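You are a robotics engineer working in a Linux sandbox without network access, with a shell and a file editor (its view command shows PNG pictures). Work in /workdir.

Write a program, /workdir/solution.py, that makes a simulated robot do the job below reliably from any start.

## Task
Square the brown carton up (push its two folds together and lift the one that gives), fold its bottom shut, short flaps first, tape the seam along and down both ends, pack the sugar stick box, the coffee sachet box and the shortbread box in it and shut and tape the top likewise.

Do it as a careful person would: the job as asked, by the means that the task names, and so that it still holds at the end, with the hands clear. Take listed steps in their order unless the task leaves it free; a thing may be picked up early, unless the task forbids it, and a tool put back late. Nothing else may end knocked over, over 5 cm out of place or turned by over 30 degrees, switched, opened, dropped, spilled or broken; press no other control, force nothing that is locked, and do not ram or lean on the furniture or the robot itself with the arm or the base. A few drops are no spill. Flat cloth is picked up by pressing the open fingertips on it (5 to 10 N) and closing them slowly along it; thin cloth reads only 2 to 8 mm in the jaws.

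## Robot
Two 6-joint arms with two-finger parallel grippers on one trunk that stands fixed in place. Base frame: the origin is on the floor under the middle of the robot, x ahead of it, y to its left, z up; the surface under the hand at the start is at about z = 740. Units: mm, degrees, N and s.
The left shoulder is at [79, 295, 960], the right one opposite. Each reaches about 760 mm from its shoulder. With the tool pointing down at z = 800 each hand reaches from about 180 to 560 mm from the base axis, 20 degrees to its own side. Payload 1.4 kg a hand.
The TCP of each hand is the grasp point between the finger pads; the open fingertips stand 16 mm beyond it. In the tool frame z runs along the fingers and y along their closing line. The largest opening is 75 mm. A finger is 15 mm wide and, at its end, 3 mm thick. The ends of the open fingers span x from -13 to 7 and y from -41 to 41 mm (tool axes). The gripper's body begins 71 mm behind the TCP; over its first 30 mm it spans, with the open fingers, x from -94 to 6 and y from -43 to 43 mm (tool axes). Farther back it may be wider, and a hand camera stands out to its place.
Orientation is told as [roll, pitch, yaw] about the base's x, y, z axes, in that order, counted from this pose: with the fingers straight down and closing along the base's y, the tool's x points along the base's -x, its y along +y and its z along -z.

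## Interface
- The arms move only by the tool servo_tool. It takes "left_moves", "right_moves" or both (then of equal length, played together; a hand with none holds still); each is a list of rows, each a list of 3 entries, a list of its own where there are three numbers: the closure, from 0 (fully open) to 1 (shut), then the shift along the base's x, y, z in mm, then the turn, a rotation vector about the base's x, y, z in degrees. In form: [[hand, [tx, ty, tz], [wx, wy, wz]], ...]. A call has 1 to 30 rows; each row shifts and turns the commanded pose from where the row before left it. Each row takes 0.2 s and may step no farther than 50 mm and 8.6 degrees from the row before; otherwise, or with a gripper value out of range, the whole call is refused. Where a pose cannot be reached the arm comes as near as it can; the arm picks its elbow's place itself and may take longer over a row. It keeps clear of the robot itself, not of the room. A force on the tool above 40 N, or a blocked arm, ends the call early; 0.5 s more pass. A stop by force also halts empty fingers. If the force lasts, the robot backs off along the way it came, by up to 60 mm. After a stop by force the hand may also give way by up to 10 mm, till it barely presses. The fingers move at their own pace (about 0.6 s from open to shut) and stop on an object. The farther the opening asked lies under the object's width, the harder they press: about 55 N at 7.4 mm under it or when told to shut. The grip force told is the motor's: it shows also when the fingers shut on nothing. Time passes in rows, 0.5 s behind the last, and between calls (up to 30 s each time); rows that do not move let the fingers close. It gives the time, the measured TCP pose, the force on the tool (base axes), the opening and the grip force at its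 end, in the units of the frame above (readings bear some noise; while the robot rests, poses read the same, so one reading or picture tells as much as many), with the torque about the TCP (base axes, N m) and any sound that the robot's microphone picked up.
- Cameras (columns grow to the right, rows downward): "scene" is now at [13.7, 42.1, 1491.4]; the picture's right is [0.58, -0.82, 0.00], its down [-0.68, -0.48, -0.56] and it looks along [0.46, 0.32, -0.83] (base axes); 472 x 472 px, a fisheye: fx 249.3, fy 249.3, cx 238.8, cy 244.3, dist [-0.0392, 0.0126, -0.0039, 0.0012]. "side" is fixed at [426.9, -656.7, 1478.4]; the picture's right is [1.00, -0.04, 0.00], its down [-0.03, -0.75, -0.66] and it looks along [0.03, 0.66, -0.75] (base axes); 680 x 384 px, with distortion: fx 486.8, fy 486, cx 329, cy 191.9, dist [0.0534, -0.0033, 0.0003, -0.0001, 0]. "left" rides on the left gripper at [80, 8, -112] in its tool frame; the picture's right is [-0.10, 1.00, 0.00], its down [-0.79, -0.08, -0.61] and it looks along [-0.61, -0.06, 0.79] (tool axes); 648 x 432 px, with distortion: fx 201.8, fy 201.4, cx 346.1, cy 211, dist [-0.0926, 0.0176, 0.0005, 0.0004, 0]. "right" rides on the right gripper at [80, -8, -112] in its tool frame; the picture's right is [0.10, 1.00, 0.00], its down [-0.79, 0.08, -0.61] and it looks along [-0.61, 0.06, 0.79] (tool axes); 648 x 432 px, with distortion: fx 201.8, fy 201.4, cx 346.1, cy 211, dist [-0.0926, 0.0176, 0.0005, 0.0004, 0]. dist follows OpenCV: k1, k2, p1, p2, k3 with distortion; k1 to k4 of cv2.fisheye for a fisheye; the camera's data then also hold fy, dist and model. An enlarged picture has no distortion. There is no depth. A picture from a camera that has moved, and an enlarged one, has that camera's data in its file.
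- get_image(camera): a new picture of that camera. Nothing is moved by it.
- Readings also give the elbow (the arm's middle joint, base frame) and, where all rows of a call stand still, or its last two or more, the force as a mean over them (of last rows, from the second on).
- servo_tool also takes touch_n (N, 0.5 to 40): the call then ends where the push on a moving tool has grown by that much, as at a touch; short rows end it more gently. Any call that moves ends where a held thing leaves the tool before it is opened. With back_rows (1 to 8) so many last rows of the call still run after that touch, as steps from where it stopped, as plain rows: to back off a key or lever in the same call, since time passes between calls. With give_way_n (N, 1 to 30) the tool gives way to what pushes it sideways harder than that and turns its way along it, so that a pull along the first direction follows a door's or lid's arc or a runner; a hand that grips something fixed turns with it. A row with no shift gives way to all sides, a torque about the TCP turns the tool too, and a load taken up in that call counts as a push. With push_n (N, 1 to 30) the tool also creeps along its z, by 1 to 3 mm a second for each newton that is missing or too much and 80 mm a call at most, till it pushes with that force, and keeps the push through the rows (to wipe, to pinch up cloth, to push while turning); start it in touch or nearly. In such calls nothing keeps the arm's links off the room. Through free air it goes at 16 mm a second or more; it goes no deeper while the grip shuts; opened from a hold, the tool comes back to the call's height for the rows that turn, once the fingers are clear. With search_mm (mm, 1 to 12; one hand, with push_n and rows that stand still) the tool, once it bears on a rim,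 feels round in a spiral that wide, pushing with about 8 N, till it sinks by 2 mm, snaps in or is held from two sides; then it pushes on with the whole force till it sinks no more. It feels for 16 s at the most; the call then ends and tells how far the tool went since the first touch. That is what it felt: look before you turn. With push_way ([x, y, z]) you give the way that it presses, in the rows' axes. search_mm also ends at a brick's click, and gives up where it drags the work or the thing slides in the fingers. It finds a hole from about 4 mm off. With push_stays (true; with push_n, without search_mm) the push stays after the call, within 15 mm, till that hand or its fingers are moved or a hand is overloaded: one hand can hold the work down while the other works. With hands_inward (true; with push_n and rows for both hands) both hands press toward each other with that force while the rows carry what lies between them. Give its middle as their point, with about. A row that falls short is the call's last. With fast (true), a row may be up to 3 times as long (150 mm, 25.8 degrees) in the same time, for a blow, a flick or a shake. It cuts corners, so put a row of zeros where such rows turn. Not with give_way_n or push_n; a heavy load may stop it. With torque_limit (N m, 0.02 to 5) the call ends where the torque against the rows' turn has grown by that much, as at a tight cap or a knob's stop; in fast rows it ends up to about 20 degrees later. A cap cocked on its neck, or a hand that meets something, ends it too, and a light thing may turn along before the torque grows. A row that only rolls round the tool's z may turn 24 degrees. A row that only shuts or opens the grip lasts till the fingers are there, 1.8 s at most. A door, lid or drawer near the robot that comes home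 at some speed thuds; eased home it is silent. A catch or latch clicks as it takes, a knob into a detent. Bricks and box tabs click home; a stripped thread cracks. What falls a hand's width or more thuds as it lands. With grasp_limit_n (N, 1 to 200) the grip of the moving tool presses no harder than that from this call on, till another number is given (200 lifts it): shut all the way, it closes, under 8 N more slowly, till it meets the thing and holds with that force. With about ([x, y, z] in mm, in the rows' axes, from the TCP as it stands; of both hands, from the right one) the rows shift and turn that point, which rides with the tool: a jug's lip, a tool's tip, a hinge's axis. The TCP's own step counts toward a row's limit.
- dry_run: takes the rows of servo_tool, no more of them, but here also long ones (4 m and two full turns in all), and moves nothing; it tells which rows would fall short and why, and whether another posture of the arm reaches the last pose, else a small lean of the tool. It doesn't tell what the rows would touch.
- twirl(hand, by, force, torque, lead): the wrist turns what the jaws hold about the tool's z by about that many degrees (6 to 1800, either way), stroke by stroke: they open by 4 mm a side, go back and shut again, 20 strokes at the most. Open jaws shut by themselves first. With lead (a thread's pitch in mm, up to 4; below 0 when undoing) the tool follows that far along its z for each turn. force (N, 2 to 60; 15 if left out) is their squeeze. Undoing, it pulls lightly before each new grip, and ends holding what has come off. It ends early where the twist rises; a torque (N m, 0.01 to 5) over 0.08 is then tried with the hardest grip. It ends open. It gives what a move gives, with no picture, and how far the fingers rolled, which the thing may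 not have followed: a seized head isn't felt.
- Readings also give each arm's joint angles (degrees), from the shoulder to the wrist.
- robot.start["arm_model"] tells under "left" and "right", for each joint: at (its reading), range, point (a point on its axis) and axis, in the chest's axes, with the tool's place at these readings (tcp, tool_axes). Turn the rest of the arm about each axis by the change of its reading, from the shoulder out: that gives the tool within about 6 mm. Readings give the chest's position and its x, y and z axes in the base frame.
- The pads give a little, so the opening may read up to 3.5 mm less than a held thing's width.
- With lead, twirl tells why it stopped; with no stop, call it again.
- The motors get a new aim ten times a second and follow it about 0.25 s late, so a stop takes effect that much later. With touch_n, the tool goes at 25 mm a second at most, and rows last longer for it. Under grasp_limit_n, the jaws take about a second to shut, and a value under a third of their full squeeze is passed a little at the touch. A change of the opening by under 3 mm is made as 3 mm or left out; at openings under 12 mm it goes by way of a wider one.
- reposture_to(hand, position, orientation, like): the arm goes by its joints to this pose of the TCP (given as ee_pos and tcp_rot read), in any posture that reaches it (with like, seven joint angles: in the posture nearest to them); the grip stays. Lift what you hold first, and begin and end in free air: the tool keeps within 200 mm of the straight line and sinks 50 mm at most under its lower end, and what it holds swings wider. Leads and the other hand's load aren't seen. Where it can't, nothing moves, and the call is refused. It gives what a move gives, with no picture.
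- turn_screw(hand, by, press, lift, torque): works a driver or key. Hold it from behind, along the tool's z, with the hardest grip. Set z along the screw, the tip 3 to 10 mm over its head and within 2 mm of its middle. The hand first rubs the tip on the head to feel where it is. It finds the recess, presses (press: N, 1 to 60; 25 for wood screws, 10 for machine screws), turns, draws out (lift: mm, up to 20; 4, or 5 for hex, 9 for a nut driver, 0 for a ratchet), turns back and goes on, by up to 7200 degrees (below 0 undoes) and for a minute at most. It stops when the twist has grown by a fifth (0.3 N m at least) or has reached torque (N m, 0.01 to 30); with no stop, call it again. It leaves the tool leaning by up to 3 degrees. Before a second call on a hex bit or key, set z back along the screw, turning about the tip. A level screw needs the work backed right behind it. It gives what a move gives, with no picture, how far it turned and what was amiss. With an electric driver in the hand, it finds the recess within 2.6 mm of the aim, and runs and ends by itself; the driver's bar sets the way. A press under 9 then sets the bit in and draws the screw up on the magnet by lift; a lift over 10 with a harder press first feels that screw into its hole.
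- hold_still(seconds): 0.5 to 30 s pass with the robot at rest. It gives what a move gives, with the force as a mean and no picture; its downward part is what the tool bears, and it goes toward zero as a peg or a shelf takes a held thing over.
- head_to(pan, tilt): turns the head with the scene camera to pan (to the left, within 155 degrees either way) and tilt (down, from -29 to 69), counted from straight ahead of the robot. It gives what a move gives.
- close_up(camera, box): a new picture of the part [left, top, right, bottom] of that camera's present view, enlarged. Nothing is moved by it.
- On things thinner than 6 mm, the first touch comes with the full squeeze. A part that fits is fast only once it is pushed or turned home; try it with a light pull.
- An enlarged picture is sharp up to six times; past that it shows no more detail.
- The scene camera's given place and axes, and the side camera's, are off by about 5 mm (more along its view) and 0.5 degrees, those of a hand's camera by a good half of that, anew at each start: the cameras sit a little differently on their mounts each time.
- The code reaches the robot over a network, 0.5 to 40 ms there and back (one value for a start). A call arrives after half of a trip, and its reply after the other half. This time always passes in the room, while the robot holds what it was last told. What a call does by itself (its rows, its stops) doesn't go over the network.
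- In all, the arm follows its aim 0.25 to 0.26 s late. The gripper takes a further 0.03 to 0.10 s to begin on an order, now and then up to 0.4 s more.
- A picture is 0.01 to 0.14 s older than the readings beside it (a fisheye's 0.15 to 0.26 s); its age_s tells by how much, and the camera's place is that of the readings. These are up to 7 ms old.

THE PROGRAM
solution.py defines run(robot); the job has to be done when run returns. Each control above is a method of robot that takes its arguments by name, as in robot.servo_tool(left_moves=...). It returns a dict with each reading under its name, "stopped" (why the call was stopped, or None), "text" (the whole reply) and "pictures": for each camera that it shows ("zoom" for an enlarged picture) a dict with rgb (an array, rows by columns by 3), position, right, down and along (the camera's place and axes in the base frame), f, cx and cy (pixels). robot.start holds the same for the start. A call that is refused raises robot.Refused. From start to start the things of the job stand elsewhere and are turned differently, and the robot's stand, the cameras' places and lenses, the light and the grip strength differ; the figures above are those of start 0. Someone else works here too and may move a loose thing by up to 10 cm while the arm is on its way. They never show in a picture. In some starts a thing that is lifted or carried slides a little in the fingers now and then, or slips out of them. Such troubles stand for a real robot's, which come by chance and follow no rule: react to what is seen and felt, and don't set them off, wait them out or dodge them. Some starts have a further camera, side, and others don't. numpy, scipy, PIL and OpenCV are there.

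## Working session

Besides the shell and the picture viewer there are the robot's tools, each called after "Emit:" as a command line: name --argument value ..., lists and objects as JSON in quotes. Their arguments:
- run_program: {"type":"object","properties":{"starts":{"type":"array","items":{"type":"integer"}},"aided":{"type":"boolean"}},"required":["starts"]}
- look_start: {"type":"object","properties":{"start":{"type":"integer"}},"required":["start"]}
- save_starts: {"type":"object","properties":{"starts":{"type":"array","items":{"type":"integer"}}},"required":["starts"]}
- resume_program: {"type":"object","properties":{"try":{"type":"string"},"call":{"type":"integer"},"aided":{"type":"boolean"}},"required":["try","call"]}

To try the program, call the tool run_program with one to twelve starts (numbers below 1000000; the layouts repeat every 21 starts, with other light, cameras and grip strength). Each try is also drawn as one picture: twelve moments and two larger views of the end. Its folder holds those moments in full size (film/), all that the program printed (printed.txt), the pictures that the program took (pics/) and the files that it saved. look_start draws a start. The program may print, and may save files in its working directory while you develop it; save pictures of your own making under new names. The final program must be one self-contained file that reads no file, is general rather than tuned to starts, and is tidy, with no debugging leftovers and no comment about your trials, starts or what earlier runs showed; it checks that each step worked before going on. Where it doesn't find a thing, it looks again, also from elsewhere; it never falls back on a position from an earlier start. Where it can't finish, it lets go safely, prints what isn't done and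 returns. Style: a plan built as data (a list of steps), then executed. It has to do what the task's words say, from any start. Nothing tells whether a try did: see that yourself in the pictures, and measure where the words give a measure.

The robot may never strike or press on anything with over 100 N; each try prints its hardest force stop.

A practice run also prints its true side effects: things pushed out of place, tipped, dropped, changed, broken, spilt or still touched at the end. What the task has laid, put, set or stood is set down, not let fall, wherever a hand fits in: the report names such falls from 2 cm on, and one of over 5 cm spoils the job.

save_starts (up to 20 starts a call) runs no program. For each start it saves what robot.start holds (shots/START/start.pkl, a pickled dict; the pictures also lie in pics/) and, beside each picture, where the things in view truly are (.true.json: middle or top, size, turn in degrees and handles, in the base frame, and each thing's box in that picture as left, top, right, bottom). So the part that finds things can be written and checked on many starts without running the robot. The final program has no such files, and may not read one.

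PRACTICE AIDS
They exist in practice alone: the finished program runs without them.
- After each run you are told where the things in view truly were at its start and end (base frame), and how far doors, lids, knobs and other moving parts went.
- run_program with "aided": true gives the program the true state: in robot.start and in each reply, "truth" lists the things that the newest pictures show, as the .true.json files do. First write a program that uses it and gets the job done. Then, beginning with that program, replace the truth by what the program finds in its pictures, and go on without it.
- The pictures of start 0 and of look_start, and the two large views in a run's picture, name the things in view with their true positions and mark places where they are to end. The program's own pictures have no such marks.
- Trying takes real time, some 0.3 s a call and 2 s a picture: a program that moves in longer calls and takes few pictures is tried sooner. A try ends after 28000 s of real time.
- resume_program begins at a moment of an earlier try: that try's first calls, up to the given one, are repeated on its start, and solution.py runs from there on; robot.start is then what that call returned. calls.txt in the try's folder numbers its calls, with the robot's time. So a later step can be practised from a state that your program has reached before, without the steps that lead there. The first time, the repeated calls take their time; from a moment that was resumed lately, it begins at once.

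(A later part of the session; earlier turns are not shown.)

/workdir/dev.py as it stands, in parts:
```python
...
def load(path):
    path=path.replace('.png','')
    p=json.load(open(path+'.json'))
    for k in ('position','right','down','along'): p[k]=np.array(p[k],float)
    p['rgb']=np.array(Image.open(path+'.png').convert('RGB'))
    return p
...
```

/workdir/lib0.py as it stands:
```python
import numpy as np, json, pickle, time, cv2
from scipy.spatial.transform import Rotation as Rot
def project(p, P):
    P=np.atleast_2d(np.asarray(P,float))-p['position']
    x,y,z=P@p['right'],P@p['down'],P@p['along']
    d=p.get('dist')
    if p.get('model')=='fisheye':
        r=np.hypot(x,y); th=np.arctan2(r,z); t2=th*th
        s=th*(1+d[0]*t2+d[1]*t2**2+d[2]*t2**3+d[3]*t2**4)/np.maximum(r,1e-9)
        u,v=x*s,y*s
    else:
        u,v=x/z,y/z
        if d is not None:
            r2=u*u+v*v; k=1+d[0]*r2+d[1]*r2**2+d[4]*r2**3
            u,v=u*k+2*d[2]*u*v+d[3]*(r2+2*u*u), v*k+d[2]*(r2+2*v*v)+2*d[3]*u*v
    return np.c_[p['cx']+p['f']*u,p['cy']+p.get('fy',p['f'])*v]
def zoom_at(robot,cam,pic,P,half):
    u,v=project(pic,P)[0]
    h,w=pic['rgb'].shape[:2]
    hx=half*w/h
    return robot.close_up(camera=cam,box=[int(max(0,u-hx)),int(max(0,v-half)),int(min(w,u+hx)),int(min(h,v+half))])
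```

```bash
cd /workdir && sed -n 420,660p src/e_job.py; cat src/f_run.py src/dev_hook.py
```

```text
        raise_fold(range(15, 46, 3))
        if (self.body.measured(right).p - right.pose.p) @ a > 16:
            self.go(right, *[placed(fold(angle) + 25 * a, R, spot) for angle in (45, 30, 15, 5)], step=12)
            raise Trouble('the fold did not give')
        raise_fold(range(50, 91, 5))
        self.go(right, *[creasing(90, k, 2 + 6 * k * k, 2.5) for k in np.linspace(.1, 1, 10)], step=10)
        self.go(left, backing.shifted(10 * Z - 12 * a), backing.shifted(100 * Z - 60 * a), step=15)
        self.carton = replace(carton, corner=135.0).standing_at(stop + (LENGTH / 2 - 60) * a)
        self.park(left)
        self.go(right, *[creasing(angle, 1, 8, 2.5) for angle in np.linspace(90, 140, 10)], step=10)
        self.body.wait(20)
        self.go(right, *[creasing(angle, 1, 3.5, 1) for angle in np.linspace(140, 95, 8)], step=10)
        self.go(right, right.pose.relaxed().shifted(40 * a + 50 * Z), step=12)
        self.carton = replace(carton, corner=92.0).standing_at(stop + LENGTH / 2 * a)
        self.park(right)
        if not 72 < self.see_carton().corner < 112:
            raise Trouble('the carton does not stay square')

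    def stand_up(self):
        """Hook the lying carton by its upper flap and stand it with that end up."""
        left, hooked = self.left, 35.0

        def tipped(carton, by):
            """The carton tipped about its far edge, and drawn a little nearer."""
            c, s = cos_sin(by)
            shift = np.cross(Z, carton.a) * (carton.foot * (1 - c) + (WIDTH / 2 + BOARD) * s - by / 2)
            return replace(carton, tip=90 - by).standing_at(carton.centre + shift)

        def under(carton, by):
            """The lower finger under the flap."""
            R = by_handle(tipped(carton, hooked)).R
            return Pose(by_handle(tipped(carton, by)).p + np.interp(by, (0, hooked), (-12, JAWS / 2 - 4)) * R[:, 1], R, OPEN)

        carton = self.approach(self.see_carton, lambda carton: {left: under(carton, 0).backed(75)})
        self.go(left, under(carton, 0).backed(70), *[under(carton, by) for by in np.linspace(0, hooked, 5)], step=14)
        start = tipped(carton, hooked)
        pose = by_handle(start)
        self.shut_on_flap(left, *[pose.shifted((1 - k) * (JAWS / 2 - 4) * pose.R[:, 1]).gripping(k) for k in np.linspace(.15, 1, 7)])
        end = start.between(self.station, 1)
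        path = [by_handle(start.between(end, k)).shifted(22 * min(1, 4 * k) * Z).pushing(1.2 * Z) for k in np.linspace(0, 1, 9)[1:]]
        self.go(left, *path, step=20, turn=4)
        self.go(left, by_handle(end), step=8)
        self.leave_flap(left)
        self.carton = end
        self.park()
        if self.see_carton().tip:
            raise Trouble('the carton does not stand')

    def move_gun(self, goal):
        """Carry the gun low over the table to another place."""
        right = self.right
        gun = self.approach(self.see_gun, lambda gun: {right: gun_grasp(gun, FROM_BEHIND).backed(80).gripping(OPEN)})
        self.take_gun(gun, FROM_BEHIND)
        end = gun_grasp(goal, FROM_BEHIND)
        self.go(right, right.bearing(right.pose.shifted(15 * Z)), right.bearing(end.shifted(15 * Z)), end, turn=5)
        self.leave_gun(goal)

    def take_gun(self, gun, hold):
        right, pose = self.right, gun_grasp(gun, hold)
        self.go(right, pose.backed(70).gripping(OPEN), pose.gripping(OPEN))
        self.go(right, pose.gripping(HALF), pose, grasp_limit_n=200)
        if not 17 < self.body.opening(right) < 28:
            raise Trouble('the right hand has not got the gun')
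        right.load = np.c_[in_hand(GUN_BALLS[:, :3], hold), GUN_BALLS[:, 3]]
        right.weight, right.mass_centre, self.gun = GUN_WEIGHT, in_hand(GUN_MASS, hold), None

    def leave_gun(self, place):
        right, pose = self.right, self.right.pose.relaxed().gripping(0.2)
        self.go(right, pose, pose, pose.shifted(80 * Z))
        right.load, right.weight, self.gun = np.zeros((0, 4)), 0.0, place

    def gun_stand(self):
        return on_table(self.station.x + 35, -422, 55, GUN_SIZE)

    def lay_gun_ready(self):
        self.move_gun(self.gun_stand())
        self.park()

    def put_gun_back(self):
        self.move_gun(self.gun_home)
        self.park()

    def fold_left_flap(self):
        """Bring the carton to its place, and bend the left flap in so far that it stays shut."""
        left, right = self.left, self.right
        carton = self.approach(self.see_carton, lambda carton: {left: by_handle(carton).backed(75).gripping(OPEN)})
        self.take_flap(left, by_handle(carton))
        carton = self.carton = replace(carton.between(self.station, 1), corner=90.0)
        self.go(left, by_handle(carton, -4), step=10, turn=3)
        self.travel(right, by_right_flap(carton).backed(75).gripping(OPEN))
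        self.take_flap(right, by_right_flap(carton))
        self.bend(right, lambda angle: by_right_flap(carton, angle), 0, 22)
        carton.flaps = dict(carton.flaps, right=22.0)
        self.leave_flap(left)
        self.travel(left, on_left_flap(carton, 0, 0, 35))
        carton.flaps['left'] = 146.0
        self.push_flap(left, partial(on_left_flap, carton), 0, 146)
        self.body.wait(15)
        self.go(left, *[on_left_flap(carton, angle, 0, 4) for angle in np.linspace(146, 80, 5)],
                on_left_flap(carton, 60, 0, 30), on_left_flap(carton, 30, 0, 50), step=12)
        carton.flaps['left'] = 86.0

    def fold_right_flap(self):
        """Hold the right flap down until the front flap has come over it."""
        left, right, carton = self.left, self.right, self.carton
        self.travel(left, by_long_flap(carton, 'front').backed(90).gripping(OPEN))
        self.take_flap(left, by_long_flap(carton, 'front'))
        self.bend(right, lambda angle: by_right_flap(carton, angle), 22, 10)
        self.leave_flap(right, 60)
        carton.flaps['right'] = 10.0
        self.travel(right, on_right_flap(carton, 10, 0, 28))
        carton.flaps['right'] = 100.0
        self.push_flap(right, partial(on_right_flap, carton), 10, 100)
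        self.body.wait(8)
        self.bend(left, lambda angle: by_long_flap(carton, 'front', angle), 0, 55)
        self.go(right, on_right_flap(carton, 90, 0, 4), on_right_flap(carton, 90, 0, 4).shifted(70 * Z + 15 * carton.n), step=15)
        carton.flaps.update(right=86.0, front=55.0)

    def fold_long_flaps(self):
        """Press the front flap down, then the back one; the left hand ends up holding both."""
        left, right, carton = self.left, self.right, self.carton
        self.travel(right, on_front_flap(carton, 50, 0, 35))
        self.go(right, on_front_flap(carton, 55, 0, 6), on_front_flap(carton, 57, 2), step=15)
        self.leave_flap(left, 65)
        carton.flaps['front'] = 90.0
        self.go(right, *[on_front_flap(carton, *stage) for stage in ((65, 5), (75, 6), (90, 6), (90, 12))], step=8)
        self.travel(left, by_long_flap(carton, 'back').backed(90).gripping(OPEN))
        self.take_flap(left, by_long_flap(carton, 'back'))
        self.bend(left, lambda angle: by_long_flap(carton, 'back', angle), 0, 62)
        self.body.wait(4)
        self.bend(left, lambda angle: by_long_flap(carton, 'back', angle), 62, 35)
        carton.flaps['back'] = 34.0
        self.leave_flap(left, 90)
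        self.travel(left, on_back_flap(carton, 32, 0, 22))
        carton.flaps['back'] = 90.0
        self.go(left, *[on_back_flap(carton, *stage) for stage in ((35, 4), (50, 6), (70, 6), (90, 6))], step=8)
        self.go(left, left.firmly(over_both_flaps(carton), -Z))
        self.go(right, on_front_flap(carton, 80, 0, 20), on_front_flap(carton, 60, 0, 40), step=25)

    def roller(self, u, above, lean, force=0 * Z, across=0.0):
        """The right hand's pose that has the gun's roller at a place by the carton's top."""
        spot, hold = self.gun_in_hand
        pose = placed(self.carton.on_top(u, across, above), hanging(-self.carton.a, lean) @ hold, spot)
        return self.right.bearing(pose).pushing(force, spot)

    def lift_gun(self):
        """Take the gun, and find how it sits in the fingers by setting its roller on the top, off the seam."""
        right = self.right
        gun = self.approach(self.see_gun, lambda gun: {right: gun_grasp(gun, FROM_AHEAD).backed(80).gripping(OPEN)})
        self.take_gun(gun, FROM_AHEAD)
        self.go(right, *[right.bearing(right.pose.shifted(height * Z)) for height in (40, 90)])
        self.gun_in_hand = in_hand(GUN_ROLLER, FROM_AHEAD), FROM_AHEAD
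        self.travel(right, self.roller(85, 50, 12, across=-48))
        self.go(right, self.roller(85, 25, 12, across=-48), self.roller(85, 2, 12, -2 * Z, -48), step=7)
        self.body.wait(1)
        hand, (spot, hold) = self.body.measured(right), self.gun_in_hand
        point, axes = self.eyes.roller(hand.p + hand.R @ spot, hand.R @ hold.T, self.see_carton())
        self.gun_in_hand = hand.R.T @ (point - hand.p), axes.T @ hand.R
        self.go(right, self.roller(90, 35, 12, across=-40), self.roller(175, 35, 8), self.roller(170, -40, 5))

    def tape_seam(self):
        """Draw tape up the right end, along the seam and down the left end."""
        left, right, carton, roller = self.left, self.right, self.carton, self.roller
        a, n, end = carton.a, carton.n, LENGTH / 2 + BOARD + ROLLER_RADIUS
        shift = self.settle(right, roller(end + 18, -40, 5))
        self.gun_in_hand = self.gun_in_hand[0] - right.pose.R.T @ shift, self.gun_in_hand[1]
        self.go(right, roller(end, -40, 5), roller(end, -40, 5, -4.2 * a), step=8)
        self.go(right, roller(end, 6, 5, -4.2 * a), step=6)
        self.go(right, roller(end, 16, 7), roller(end - 4, 28, 12), roller(117, 26, 18), step=8)
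        self.go(right, *[roller(u, 16, lean, -6 * Z) for u, lean in ((117, 18), (74, 22), (44, 25))], step=8)
        lifted = over_both_flaps(carton)
        hold = placed(carton.on_top(-30, 68, 3), tilted(carton.yaw - 45, 52, -45))
        self.go(left, lifted.shifted(-35 * a), lifted.shifted(40 * n - 70 * a + 20 * Z).gripping(HALF),
                hold.shifted(70 * n - 60 * a + 35 * Z), hold.shifted(20 * n + 35 * Z), hold.shifted(15 * Z),
                left.firmly(hold, -Z), step=25)
        self.go(right, roller(-36, 16, 35, -6 * Z), roller(-118, 16, 48, -6 * Z), step=8)
        self.go(right, roller(-121, 20, 50), roller(-end, 16, 52), roller(-end, 0, 54), roller(-end + 5, -2, 54, 5 * a), step=8)
        self.go(right, roller(-end + 5, -46, 54, 5 * a), step=5)
        self.go(right, roller(-end + 5, -46, 35, 3 * a), turn=3)
        self.go(right, roller(-end - 30, -46, 35), step=8)
        self.go(left, hold.shifted(15 * Z), hold.shifted(70 * n - 60 * a + 35 * Z))
        self.park(left)

    def rest_gun(self):
        right, stand = self.right, self.gun_stand()
        pose = gun_grasp(stand, FROM_AHEAD)
        self.travel(right, pose.shifted(90 * Z))
        self.go(right, right.bearing(pose.shifted(25 * Z)), pose.shifted(2 * Z), step=15)
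        self.leave_gun(stand)
        self.park()

    def lay_down(self):
        """Squeeze the taped carton by its ends and tip it over backward, its open end toward the robot."""
        left, right = self.left, self.right

        def squeezing(carton, back, height, force=0.0, gap=0.0):
            point = carton.at(0, back - 50) * [1, 1, 0] + (TABLE + height) * Z
            axes = {left: tilted(carton.yaw - 42, 62, 30), right: tilted(carton.yaw + 112, 60, 75)}
            return {arm: touching(point + arm.sign * (LENGTH / 2 + BOARD + gap) * carton.a, -arm.sign * carton.a, R)
                    .pushing(force * (Z / 15 - arm.sign * carton.a)) for arm, R in axes.items()}

        def follow(stages, step):
            self.together([squeezing(carton, *stage) for stage in stages], step=step)

        carton = self.approach(self.see_carton, lambda carton: squeezing(carton, 0, 122, 0, 40))
        follow([(0, 122, 0, 4), (0, 122, 10)], 8)
        follow([(5, 175, 10), (15, 200, 10), (25, 200, 10), (35, 185, 10), (60, 135, 10)], 6)
        follow([(60, 138), (60, 148, 0, 40)], 8)
        middle = carton.at(0, 15)
        self.carton = Carton(middle[0], middle[1], carton.yaw, tip=90.0, floored=True)
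        self.park()
        if self.see_carton().tip != 90:
            raise Trouble('the carton has not tipped over')


PLAN = [
    ('look round', Job.survey),
    ('set the goods ready', Job.tidy_goods),
    ('slide the carton into place', Job.slide_carton),
    ('square the carton up', Job.square_up),
    ('stand it bottom up', Job.stand_up),
    ('lay the tape gun ready', Job.lay_gun_ready),
    ('fold the left bottom flap', Job.fold_left_flap),
    ('fold the right bottom flap', Job.fold_right_flap),
    ('fold the long bottom flaps', Job.fold_long_flaps),
    ('take the tape gun', Job.lift_gun),
    ('tape the bottom', Job.tape_seam),
    ('lay the tape gun aside', Job.rest_gun),
    ('lay the carton down', Job.lay_down),
    ('stand it upright', Job.stand_up),
    *[(f'pack the {name}', Job.pack, name) for name in GOODS],
    ('fold the left top flap', Job.fold_left_flap),
    ('fold the right top flap', Job.fold_right_flap),
    ('fold the long top flaps', Job.fold_long_flaps),
    ('take the tape gun again', Job.lift_gun),
    ('tape the top', Job.tape_seam),
    ('lay the tape gun down', Job.rest_gun),
    ('put the tape gun back', Job.put_gun_back),
]


def run(robot):
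    job = Job(robot)
    for name, step, *arguments in PLAN:
        try:
            step(job, *arguments)
        except Trouble as trouble:
            print(f'Could not {name}: {trouble}')
            return
# ======== development only
import sys,pickle,warnings,types,traceback
warnings.simplefilter('ignore'); np.set_printoptions(precision=1,suppress=True,linewidth=200)
sys.path.insert(0,'/workdir')
from lib0 import project as _project
EDGE=dict(enumerate([(250,735),(260,520),(200,600),(245,530),(295,440),(330,530),(240,600),(210,620),(340,470),(205,500),(265,550),(225,520),(300,520),(205,600),(340,540),(270,500),(270,500),(200,520),(230,600),(215,600),(270,460)]))
D=types.SimpleNamespace(n=0,T={},job=None,looks=[],states={},start=None)
def note(reply):
    for t in reply.get('truth',[]): D.T[t['name'].replace('brown carton ','')]=dict(t,n=D.n)
def true_carton(guess=None):
    T=D.T; g=lambda k:np.array(T[k]['centre'],float)
    if not all(k in T for k in ('right wall','left wall','back wall','brown carton')): return None
    a=unit(g('right wall')-g('left wall')); C=(g('right wall')+g('left wall'))/2
    d=g('back wall')-g('brown carton'); t=np.array(T['back wall']['axis'],float); corner=T['right wall']['now']
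    if 'back top flap' in T and 'back bottom flap' in T: t=unit(np.array(T['back top flap']['pivot'])-T['back bottom flap']['pivot'])
    a=np.array(T['back top flap']['axis'],float) if 'back top flap' in T else a
    a=unit(a)*np.sign(a@toward(-65)); yaw=heading(a); floored=guess.floored if guess else False
    end='top' if floored else 'bottom'; t=unit(g('back '+end+' flap') if 0 else np.array(T['back '+end+' flap']['pivot'])-g('back wall'))
    tip=np.degrees(np.arctan2(-t@np.cross(Z,a),t[2])); n=np.cross(t,a)
    if (g('back wall')-g('brown carton'))@n<0: d=-d
    if abs(corner-90)>1.5 and (d@a>0)!=(corner<90): corner=180-corner
    flaps={}
    for k in SIDES:
        f=T.get(f'{k} {end} flap')
        if f:
            v=g(k+' wall' if k!='front' else 'brown carton')-C
            if k in('left','right'): side='right' if v@a>0 else 'left'
            else: side='back' if v@n>0 else 'front'
            flaps[side]=f['now']
    c=Carton(C[0],C[1],yaw,tip,corner,floored,dict(dict.fromkeys(SIDES,0.),**flaps)); c.z=C[2]; c.roll=np.degrees(np.arcsin(a[2])); return c
def cstr(c):
    if c is None: return '?'
    return f"({c.x:.0f},{c.y:.0f}) yaw {c.yaw:.0f}"+(f" tip {c.tip:.0f}" if abs(c.tip)>1.5 else '')+(f" roll {c.roll:.0f}" if abs(getattr(c,'roll',0))>1.5 else '')+(f" dz {c.z-c.centre[2]:.0f}" if abs(getattr(c,'z',c.centre[2])-c.centre[2])>3 else '')+(f" al {c.corner:.0f}" if abs(c.corner-90)>2.5 else '')+' '+' '.join(f'{k[0]}{v:.0f}' for k,v in c.flaps.items() if abs(v)>1.5)
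def true_box(name,size):
    t=D.T[name]; return on_table(*t['centre'][:2],t['yaw'],size)
def record(kind,pic,guess):
    b=D.job.body; D.looks.append(dict(kind=kind,n=D.n,pic={k:v for k,v in pic.items() if k!='rgb'},truth={k:v for k,v in D.T.items() if v['n']==D.n},guess=plain(guess),reading={k:v for k,v in b.reading.items() if k not in('pictures','truth','text')},load=[a.load for a in b.arms],step=D.step))
    pickle.dump(D.looks,open('looks.pkl','wb'))
def plain(x):
    if isinstance(x,dict): return {k:plain(v) for k,v in x.items()}
    if isinstance(x,list): return [plain(v) for v in x]
    if hasattr(x,'__dataclass_fields__'): return ('__',type(x).__name__,{k:plain(getattr(x,k)) for k in x.__dataclass_fields__})
    return x
def unplain(x):
    if isinstance(x,dict): return {k:unplain(v) for k,v in x.items()}
    if isinstance(x,list): return [unplain(v) for v in x]
    if isinstance(x,tuple) and len(x)==3 and isinstance(x[0],str) and x[0]=='__': return globals()[x[1]](**unplain(x[2]))
    return x
@dataclass
class TrueRoom:
    front: float
    left: float
    fixtures: list
class TruthEyes:
    def __init__(s,body): s.body=body; s.view=None
    def shot(s,kind,P,half,guess):
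        if s.view is None:
            s.body.call('head_to',pan=-8,tilt=52); s.view=s.body.call('get_image',camera='scene')['pictures']['scene']; record('view',s.view,None)
        u,v=_project(s.view,P)[0]; u,v=np.clip([u,v],half,472-half)
        record(kind,s.body.call('close_up',camera='scene',box=[int(u-half),int(v-half),int(u+half),int(v+half)])['pictures']['zoom'],guess)
    def room(s):
        s.shot('room',[500,-80,740],190,None); c=np.array(D.T['left wall']['centre'])
        import json,glob
        best=min((np.linalg.norm(np.array(t['centre'])-c),k) for k in range(21) for f in glob.glob(f'/workdir/shots/{k}/pics/*.true.json') for t in json.load(open(f))['things'] if t['name']=='brown carton left wall')
        return TrueRoom(*EDGE[best[1]],[])
    def carton(s,guess):
        s.shot('carton',guess.centre if guess else [450,-180,740],85 if guess else 120,guess); c=true_carton(guess)
        return Carton(c.x,c.y,c.yaw,90. if c.tip>45 else 0.,c.corner,c.floored,c.flaps)
    def goods(s,names,guess):
        s.shot('goods',[500,150,740],115,guess); return {k:true_box(k,GOODS[k]) for k in names}
    def gun(s,guess):
        s.shot('gun',guess.centre if guess else [520,-500,760],60 if guess else 90,guess); return true_box('red tape gun',GUN_SIZE)
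    def roller(s,point,axes,carton):
        s.shot('roller',point+60*Z,55,[point,axes]); P,G=true_gun(axes)
        print('    roller true-read (u,n,z)',(P-point)@carton.axes,'turn',turn_between(axes,G)@carton.axes,'true',(P-carton.on_top())@carton.axes)
        return P,G
def true_gun(axes):
    t=D.T['red tape gun']; c=np.array(t['centre'],float); d=unit(c-np.array(t['handles'][0]))
    from scipy.optimize import least_squares
    def res(w):
        G=turned(w)@axes; v=G[:,1] if abs(G[2,1])<abs(G[2,0]) else G[:,0]
        return np.r_[(G@unit([94,18,0])-d)*57,np.degrees(np.arccos(G[2,2]))-t['tilt'],w*[.05,.05,.5]]
    G=turned(least_squares(res,np.zeros(3)).x)@axes; return c+G@GUN_ROLLER,G
def roller_str(job):
    b=job.body; m=b.measured(b.right); spot,hold=job.gun_in_hand; c=true_carton(job.carton); out=f" rol{((m.p+m.R@spot-c.on_top())@c.axes).round()}"
    if 'look' in OPT:
        job.eyes.shot('tape',m.p+m.R@spot,70,None); P,G=true_gun(m.R@hold.T); out+=f" true{((P-c.on_top())@c.axes).round()} turn{(turn_between(m.R@hold.T,G)@c.axes).round()}"
    return out
if OPT.get('eyes','truth')=='truth': Eyes=TruthEyes
_call=Body.call
def call(s,name,**k):
    D.n+=1; r=_call(s,name,**k); note(r); return r
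Body.call=call
_play=Body.play
def play(s,*a):
    r=_play(s,*a)
    if r[0]: print('  stop',D.n,r[0][:110])
    return r
Body.play=play
_move=Body.move
def move(s,paths,**k):
    f=sys._getframe(1); names=[]
    while f:
        if f.f_code.co_name not in('go','move','travel','run','<module>') and f.f_code.co_filename==move.__code__.co_filename: names.append(f'{f.f_code.co_name}:{f.f_lineno}')
        f=f.f_back
    s.sounds0=len(s.sounds)
    try: _move(s,paths,**k)
    except Trouble as e: print('  !!',D.n,names[:2],str(e)[:60]); raise
    if any(n.split(':')[0] in OPT.get('v','').split(',') for n in names) and 'park' not in str(names):
        print('  ',D.n,names[0],cstr(true_carton(D.job.carton)),*[f'e{a.side[0]}{(s.measured(a).p-a.pose.p).round()}' for a in paths],s.sounds[s.sounds0:].replace('heard:',''),roller_str(D.job) if 'tape_seam' in str(names) and s.right in paths else '')
Body.move=move
def run(robot):
    note(robot.start); job=D.job=Job(robot); first=0; D.n=0; D.step=''
    if 'resume' in OPT:
        tr,n=OPT['resume'].split(':'); S=pickle.load(open(f'/workdir/runs/{tr}/states.pkl','rb')); D.states={k:v for k,v in S.items() if k<=int(n)}; st=unplain(S[int(n)]); D.n=int(n); first=st['next']; D.T=dict(st['T'],**D.T)
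        job.__dict__.update(st['job']); job.eyes.__dict__.update(st['eyes'])
        for a,x in zip(job.body.arms,st['arms']): a.__dict__.update(x)
    for i,(name,step,*arguments) in list(enumerate(PLAN))[first:int(OPT.get('upto',99))]:
        D.step=name
        try: step(job,*arguments)
        except Trouble as trouble:
            print(f'FAILED {name}: {trouble} |',D.n,cstr(true_carton(job.carton))); return
        except Exception: traceback.print_exc(file=sys.stdout); return
        c=true_carton(job.carton); extra=''
        if name.startswith('pack') and c: t=D.T[arguments[0]]; extra=f"{(np.array(t['centre'])-c.centre)@c.axes} yaw {wrapped(t['yaw']-c.yaw,180):.0f} tilt {t['tilt']}"
        print(f'{i} #{D.n} t={job.body.reading["time_s"]:.0f} {name}:',cstr(c),extra,job.body.sounds.replace('heard:','') if OPT.get('v') is None else ''); job.body.sounds=''
        D.states[D.n]=plain(dict(next=i+1,T=dict(D.T),job={k:v for k,v in job.__dict__.items() if k not in('body','left','right','go','move','eyes')},eyes={k:v for k,v in job.eyes.__dict__.items() if k!='body'},arms=[dict(a.__dict__) for a in job.body.arms]))
        pickle.dump(D.states,open('states.pkl','wb'))
```

```bash
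cd /workdir && cat build.py; ls runs | tail -30; ls runs/096_start1 runs/096_start1/film; cat runs/096_start1/printed.txt | tail -120
```

```text
import sys
parts=['a_geom','b_arms','c_things','d_eyes','e_job']
def source(extra=()):
    import os
    return ''.join(open(f'/workdir/src/{p}.py').read() for p in parts+list(extra) if os.path.exists(f'/workdir/src/{p}.py'))
if __name__=='__main__':
    # build.py final | build.py dev [k=v ...]
    if sys.argv[1]=='final': s=source(['f_run'])
    else: s=source(['f_run'])+'\n\nOPT='+repr(dict(a.split('=',1) for a in sys.argv[2:]))+'\n'+open('/workdir/src/dev_hook.py').read()
    open('/workdir/solution.py','w').write(s)
    for a in sys.argv[2:]:
        if a.startswith('exp='): open('/workdir/solution.py','a').write('\n'+open(a[4:]).read())
067_start1
068_start1
069_start1
070_start1
071_start1
072_start1
073_start1
074_start1
075_start1
076_start1
077_start1
078_start1
079_start1
080_start1
081_start1
082_start1
083_start1
084_start1
085_start1
086_start1
087_start1
088_start1
089_start1
090_start1
091_start1
092_start1
093_start1
094_start1
095_start1
096_start1
runs/096_start1:
calls.txt
film
film.png
looks.pkl
pics
printed.txt
solution.py
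states.pkl

runs/096_start1/film:
00_324s.png
01_344s.png
02_344s.png
03_363s.png
04_387s.png
05_387s.png
06_412s.png
07_412s.png
08_434s.png
09_463s.png
10_463s.png
11_475s.png
    roller true-read (u,n,z) [ 6.9 22.2 -2.1] turn [ 4.8 -3.   1. ] true [ 89.1 -19.6  13.3]
9 #150 t=361 take the tape gun: (423,-58) yaw -45 l94 r90 f89 b90  
   151 settle:642 (423,-58) yaw -45 l94 r90 f89 b90 er[ -3.   0. -10.]   rol[147.  -9. -49.] true[149. -10. -52.] turn[0. 0. 0.]
   153 settle:642 (423,-58) yaw -45 l94 r90 f89 b90 er[-4.  0. -9.]   rol[150.  -6. -39.] true[152.  -9. -40.] turn[0. 0. 0.]
   155 tape_seam:1102 (423,-58) yaw -45 l94 r90 f89 b90 er[-3.  1. -7.]  rip  rol[127.  -5. -46.] true[134.  -6. -38.] turn[ 0. -0.  0.]
   157 tape_seam:1103 (423,-58) yaw -45 l94 r90 f89 b90 er[-20.  18.  -5.]  rip  rol[83. -9.  5.] true[87. -9. 12.] turn[ 0.  0. -0.]
   159 tape_seam:1104 (423,-58) yaw -45 l94 r90 f89 b90 er[-3. -1. -9.]   rol[110. -10.  17.] true[111. -11.  23.] turn[-1.  0.  1.]
   161 tape_seam:1105 (423,-58) yaw -45 l94 r90 f90 b90 er[  1.  -3. -13.]  rip, rip  rol[ 46. -10.   2.] true[49. -7. 11.] turn[-0. -0.  1.]
   163 tape_seam:1108 (420,-57) yaw -44 l94 r90 f90 b90 el[-2.  7. -3.]  
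   165 tape_seam:1111 (420,-58) yaw -44 l94 r90 f90 b90 er[ -2.  -2. -11.]  rip, rip, rip, rip  rol[-116.   -5.    5.] true[-117.   -2.   11.] turn[-2. -1.  2.]
   167 tape_seam:1112 (420,-58) yaw -44 l94 r90 f90 b90 er[ 14. -21.  -5.]  snap  rol[-86. -21.  13.] true[-93. -14.  16.] turn[-2. -0.  2.]
   169 tape_seam:1113 (420,-58) yaw -44 l94 r90 f90 b90 er[ 17. -23.  22.]  rip  rol[-76. -19.   4.] true[-81. -10.  11.] turn[-2. -1.  2.]
   171 tape_seam:1114 (420,-58) yaw -44 l94 r90 f90 b90 er[ 20. -25.  31.]  rip  rol[-66.  -6.   2.] true[-67.  -3.  11.] turn[-2. -1.  2.]
   173 tape_seam:1115 (420,-58) yaw -44 l94 r90 f90 b90 er[ 18. -21.  39.]  rip  rol[-117.    3.    3.] true[-114.    5.   12.] turn[-2. -1.  2.]
   175 tape_seam:1116 (420,-57) yaw -44 l94 r90 f90 b90 el[-1. -0. -0.]  
10 #176 t=405 tape the bottom: (422,-57) yaw -44 l94 r90 f90 b90  
11 #181 t=425 lay the tape gun aside: (422,-57) yaw -44 l94 r90 f90 b90  
   183 approach:631 (422,-57) yaw -44 l94 r90 f90 b90 el[2. 0. 4.]  
   184 approach:631 (422,-57) yaw -44 l94 r90 f90 b90 er[-1.  1.  1.]  
   186 together:636 (422,-58) yaw -44 l94 r90 f90 b90 el[ 3. -2.  9.] er[-1.  4. -1.]  
   188 together:636 (436,-41) yaw -45 tip -90 l92 r90 f90 b90 el[2. 0. 6.] er[-3.  7.  6.]  
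   189 together:636 (436,-42) yaw -45 tip -90 l92 r90 f90 b90 el[ 2. -3.  3.] er[1. 2. 2.]  
12 #192 t=457 lay the carton down: (436,-42) yaw -45 tip 90   
   195 approach:631 (436,-42) yaw -45 tip 90  el[-1. -4.  6.]  
   197 stand_up:970 (472,-4) yaw -45 tip 59  el[ 2. -2.  0.]  
   198 shut_on_flap:655 (518,42) yaw -43 tip 13  el[ 1. -1.  5.]  
FAILED stand it upright: the left hand has not got the flap | 198 (518,42) yaw -43 tip 13 
```

```bash
cd /workdir && ls runs/096_start1/pics | head -80; cat runs/096_start1/calls.txt | sed -n 150,200p | cut -c1-260; cat mont.py; sed -n 1,200p runs/077_start1/solution.py
```

```text
172_zoom.json
172_zoom.png
174_zoom.json
174_zoom.png
184_zoom.json
184_zoom.png
185_zoom.json
185_zoom.png
188_zoom.json
188_zoom.png
191_zoom.json
191_zoom.png
193_zoom.json
193_zoom.png
195_zoom.json
195_zoom.png
197_zoom.json
197_zoom.png
199_zoom.json
199_zoom.png
204_zoom.json
204_zoom.png
206_zoom.json
206_zoom.png
208_zoom.json
208_zoom.png
210_zoom.json
210_zoom.png
212_zoom.json
212_zoom.png
221_zoom.json
221_zoom.png
225_zoom.json
225_zoom.png
232_zoom.json
232_zoom.png
233_zoom.json
233_zoom.png
237_zoom.json
237_zoom.png
150 360.9 s servo_tool
151 361.8 s servo_tool
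152 361.8 s close_up
153 362.6 s servo_tool
154 362.6 s close_up
155 364.9 s servo_tool
156 364.9 s close_up
157 367.1 s servo_tool
158 367.1 s close_up
159 370.4 s servo_tool
160 370.5 s close_up
161 375.4 s servo_tool
162 375.4 s close_up
163 380.4 s servo_tool
164 386.9 s servo_tool
165 387.7 s servo_tool
166 387.7 s close_up
167 391.2 s servo_tool
168 391.3 s close_up
169 393.8 s servo_tool
170 393.9 s close_up
171 396.0 s servo_tool
172 396.1 s close_up
173 398.0 s servo_tool
174 398.0 s close_up
175 400.8 s servo_tool
176 404.9 s servo_tool
177 411.9 s servo_tool
178 417.4 s servo_tool
179 419.6 s servo_tool
180 421.7 s servo_tool
181 424.8 s servo_tool
182 424.9 s close_up
183 430.9 s servo_tool
184 434.3 s servo_tool
185 434.3 s close_up
186 437.6 s servo_tool
187 444.1 s servo_tool
188 444.9 s servo_tool
189 448.1 s servo_tool
190 453.1 s servo_tool
191 456.6 s servo_tool
192 456.6 s close_up
193 456.7 s close_up
194 463.4 s servo_tool
195 467.9 s servo_tool
196 467.9 s close_up
197 472.9 s servo_tool
198 474.9 s servo_tool
import sys
from PIL import Image, ImageDraw
def mont(files,out,cols=3,scale=1.0,labels=None):
    ims=[Image.open(f).convert('RGB') for f in files]
    w=int(max(i.width for i in ims)*scale);h=int(max(i.height for i in ims)*scale)
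    rows=(len(ims)+cols-1)//cols
    M=Image.new('RGB',(w*cols,h*rows))
    for k,i in enumerate(ims):
        i=i.resize((int(i.width*scale),int(i.height*scale)),Image.LANCZOS)
        d=ImageDraw.Draw(i); d.text((3,3),labels[k] if labels else '/'.join(files[k].split('/')[-3:]),fill=(255,255,0))
        M.paste(i,((k%cols)*w,(k//cols)*h))
    M.save(out)
if __name__=='__main__':
    mont(sys.argv[4:],sys.argv[1],int(sys.argv[2]),float(sys.argv[3]))
import sys; sys.path.insert(0,'/workdir')
from lab import *
def run(robot):
    b=Lab(robot); b.resume('072_start1',107); b.gun=1
    y=-43; a=A(y); n=np.cross(Z,a); T=np.array([431,-106,929.]); s=-a; b.nomT=T,a
    g=lambda u,z,psi,F=(0,0,0),no=-6:gunat(T+(u-5)*a+(z+1)*Z+no*n,s,psi,F)
    def look(tag,cam=None):
        P,G=roller(b); hd=heard(b)
        if cam: b.pic(cam); b.zoom(cam,P+a*10,45)
        b.st(f"{tag} roller(u,n,z)={np.array([(P-T)@a,(P-T)@n,(P-T)[2]])+[9,9,7]} psi={np.degrees(np.arctan2(G[:,0]@a,-G[2,0])):.0f} {hd}")
    b.go(right=g(150,-33,5,no=-2),step=15)
    b.go(right=[g(132,-33,5,no=-2),g(132,-33,5,s*4.2,-2)],step=8); look('wall')
    b.go(right=[g(132,0,5,s*4.2,-2)],step=6); look('up')
    b.go(right=[g(132,8,7,no=-2),g(128,20,12),g(113,18,18)],step=8); look('over')
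    b.go(right=[g(113,10,18,-Z*6),g(70,10,22,-Z*6),g(40,10,25,-Z*6)],step=8); look('top')
    R1=rot(a,-4)@wedgeL(a,0,42); p1=at(T-75*a+Z*7,R1); R=ori(y-45,52,-45); p=at(T-30*a+68*n+Z*3,R)
    b.go(left=[(p1-a*35,R1,0),(p1-a*70+n*40+Z*20,R1,.5),(p+n*70-a*60+Z*35,R,1),(p+n*20+Z*35,R,1),(p+Z*15,R,1),(*ffmax('left',p,R,-Z,90),1)],step=25,turn=8); b.st('held')
    b.go(right=[g(-40,10,35,-Z*6),g(-122,10,48,-Z*6)],step=8); look('end')
    b.go(right=[g(-125,12,50),g(-140,8,52),g(-140,-8,54)],step=8); look('round')
    b.go(right=[g(-134,-10,54,a*5,-9)],step=8); look('in','left')
    for z in (-22,-34,-44,-54): b.go(right=[g(-134,z,54,a*5,-9)],step=6); look('down')
    look('','left')
    b.go(right=[g(-134,-54,35,a*3,-9)],turn=3); look('tilt35')
    b.go(right=[g(-170,-54,35)],step=8); look('away')
```

```bash
cd /workdir && python3 mont.py v/a.png 3 0.8 runs/096_start1/pics/{195,197,199,204,206,208}_zoom.png; python3 -c "
from PIL import Image; print(Image.open('runs/096_start1/pics/195_zoom.png').size)"; ls runs/096_start1/pics/*.png | wc -l;  python3 -c "
import pickle
for l in pickle.load(open('runs/096_start1/looks.pkl','rb')): print(l['kind'],l['n'],l['step'])"
```

```text
(472, 472)
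20
gun 137 take the tape gun
gun 139 take the tape gun
carton 148 take the tape gun
roller 149 take the tape gun
tape 152 tape the bottom
tape 154 tape the bottom
tape 156 tape the bottom
tape 158 tape the bottom
tape 160 tape the bottom
tape 162 tape the bottom
tape 166 tape the bottom
tape 168 tape the bottom
tape 170 tape the bottom
tape 172 tape the bottom
tape 174 tape the bottom
carton 182 lay the carton down
carton 185 lay the carton down
carton 192 lay the carton down
carton 193 stand it upright
carton 196 stand it upright
```

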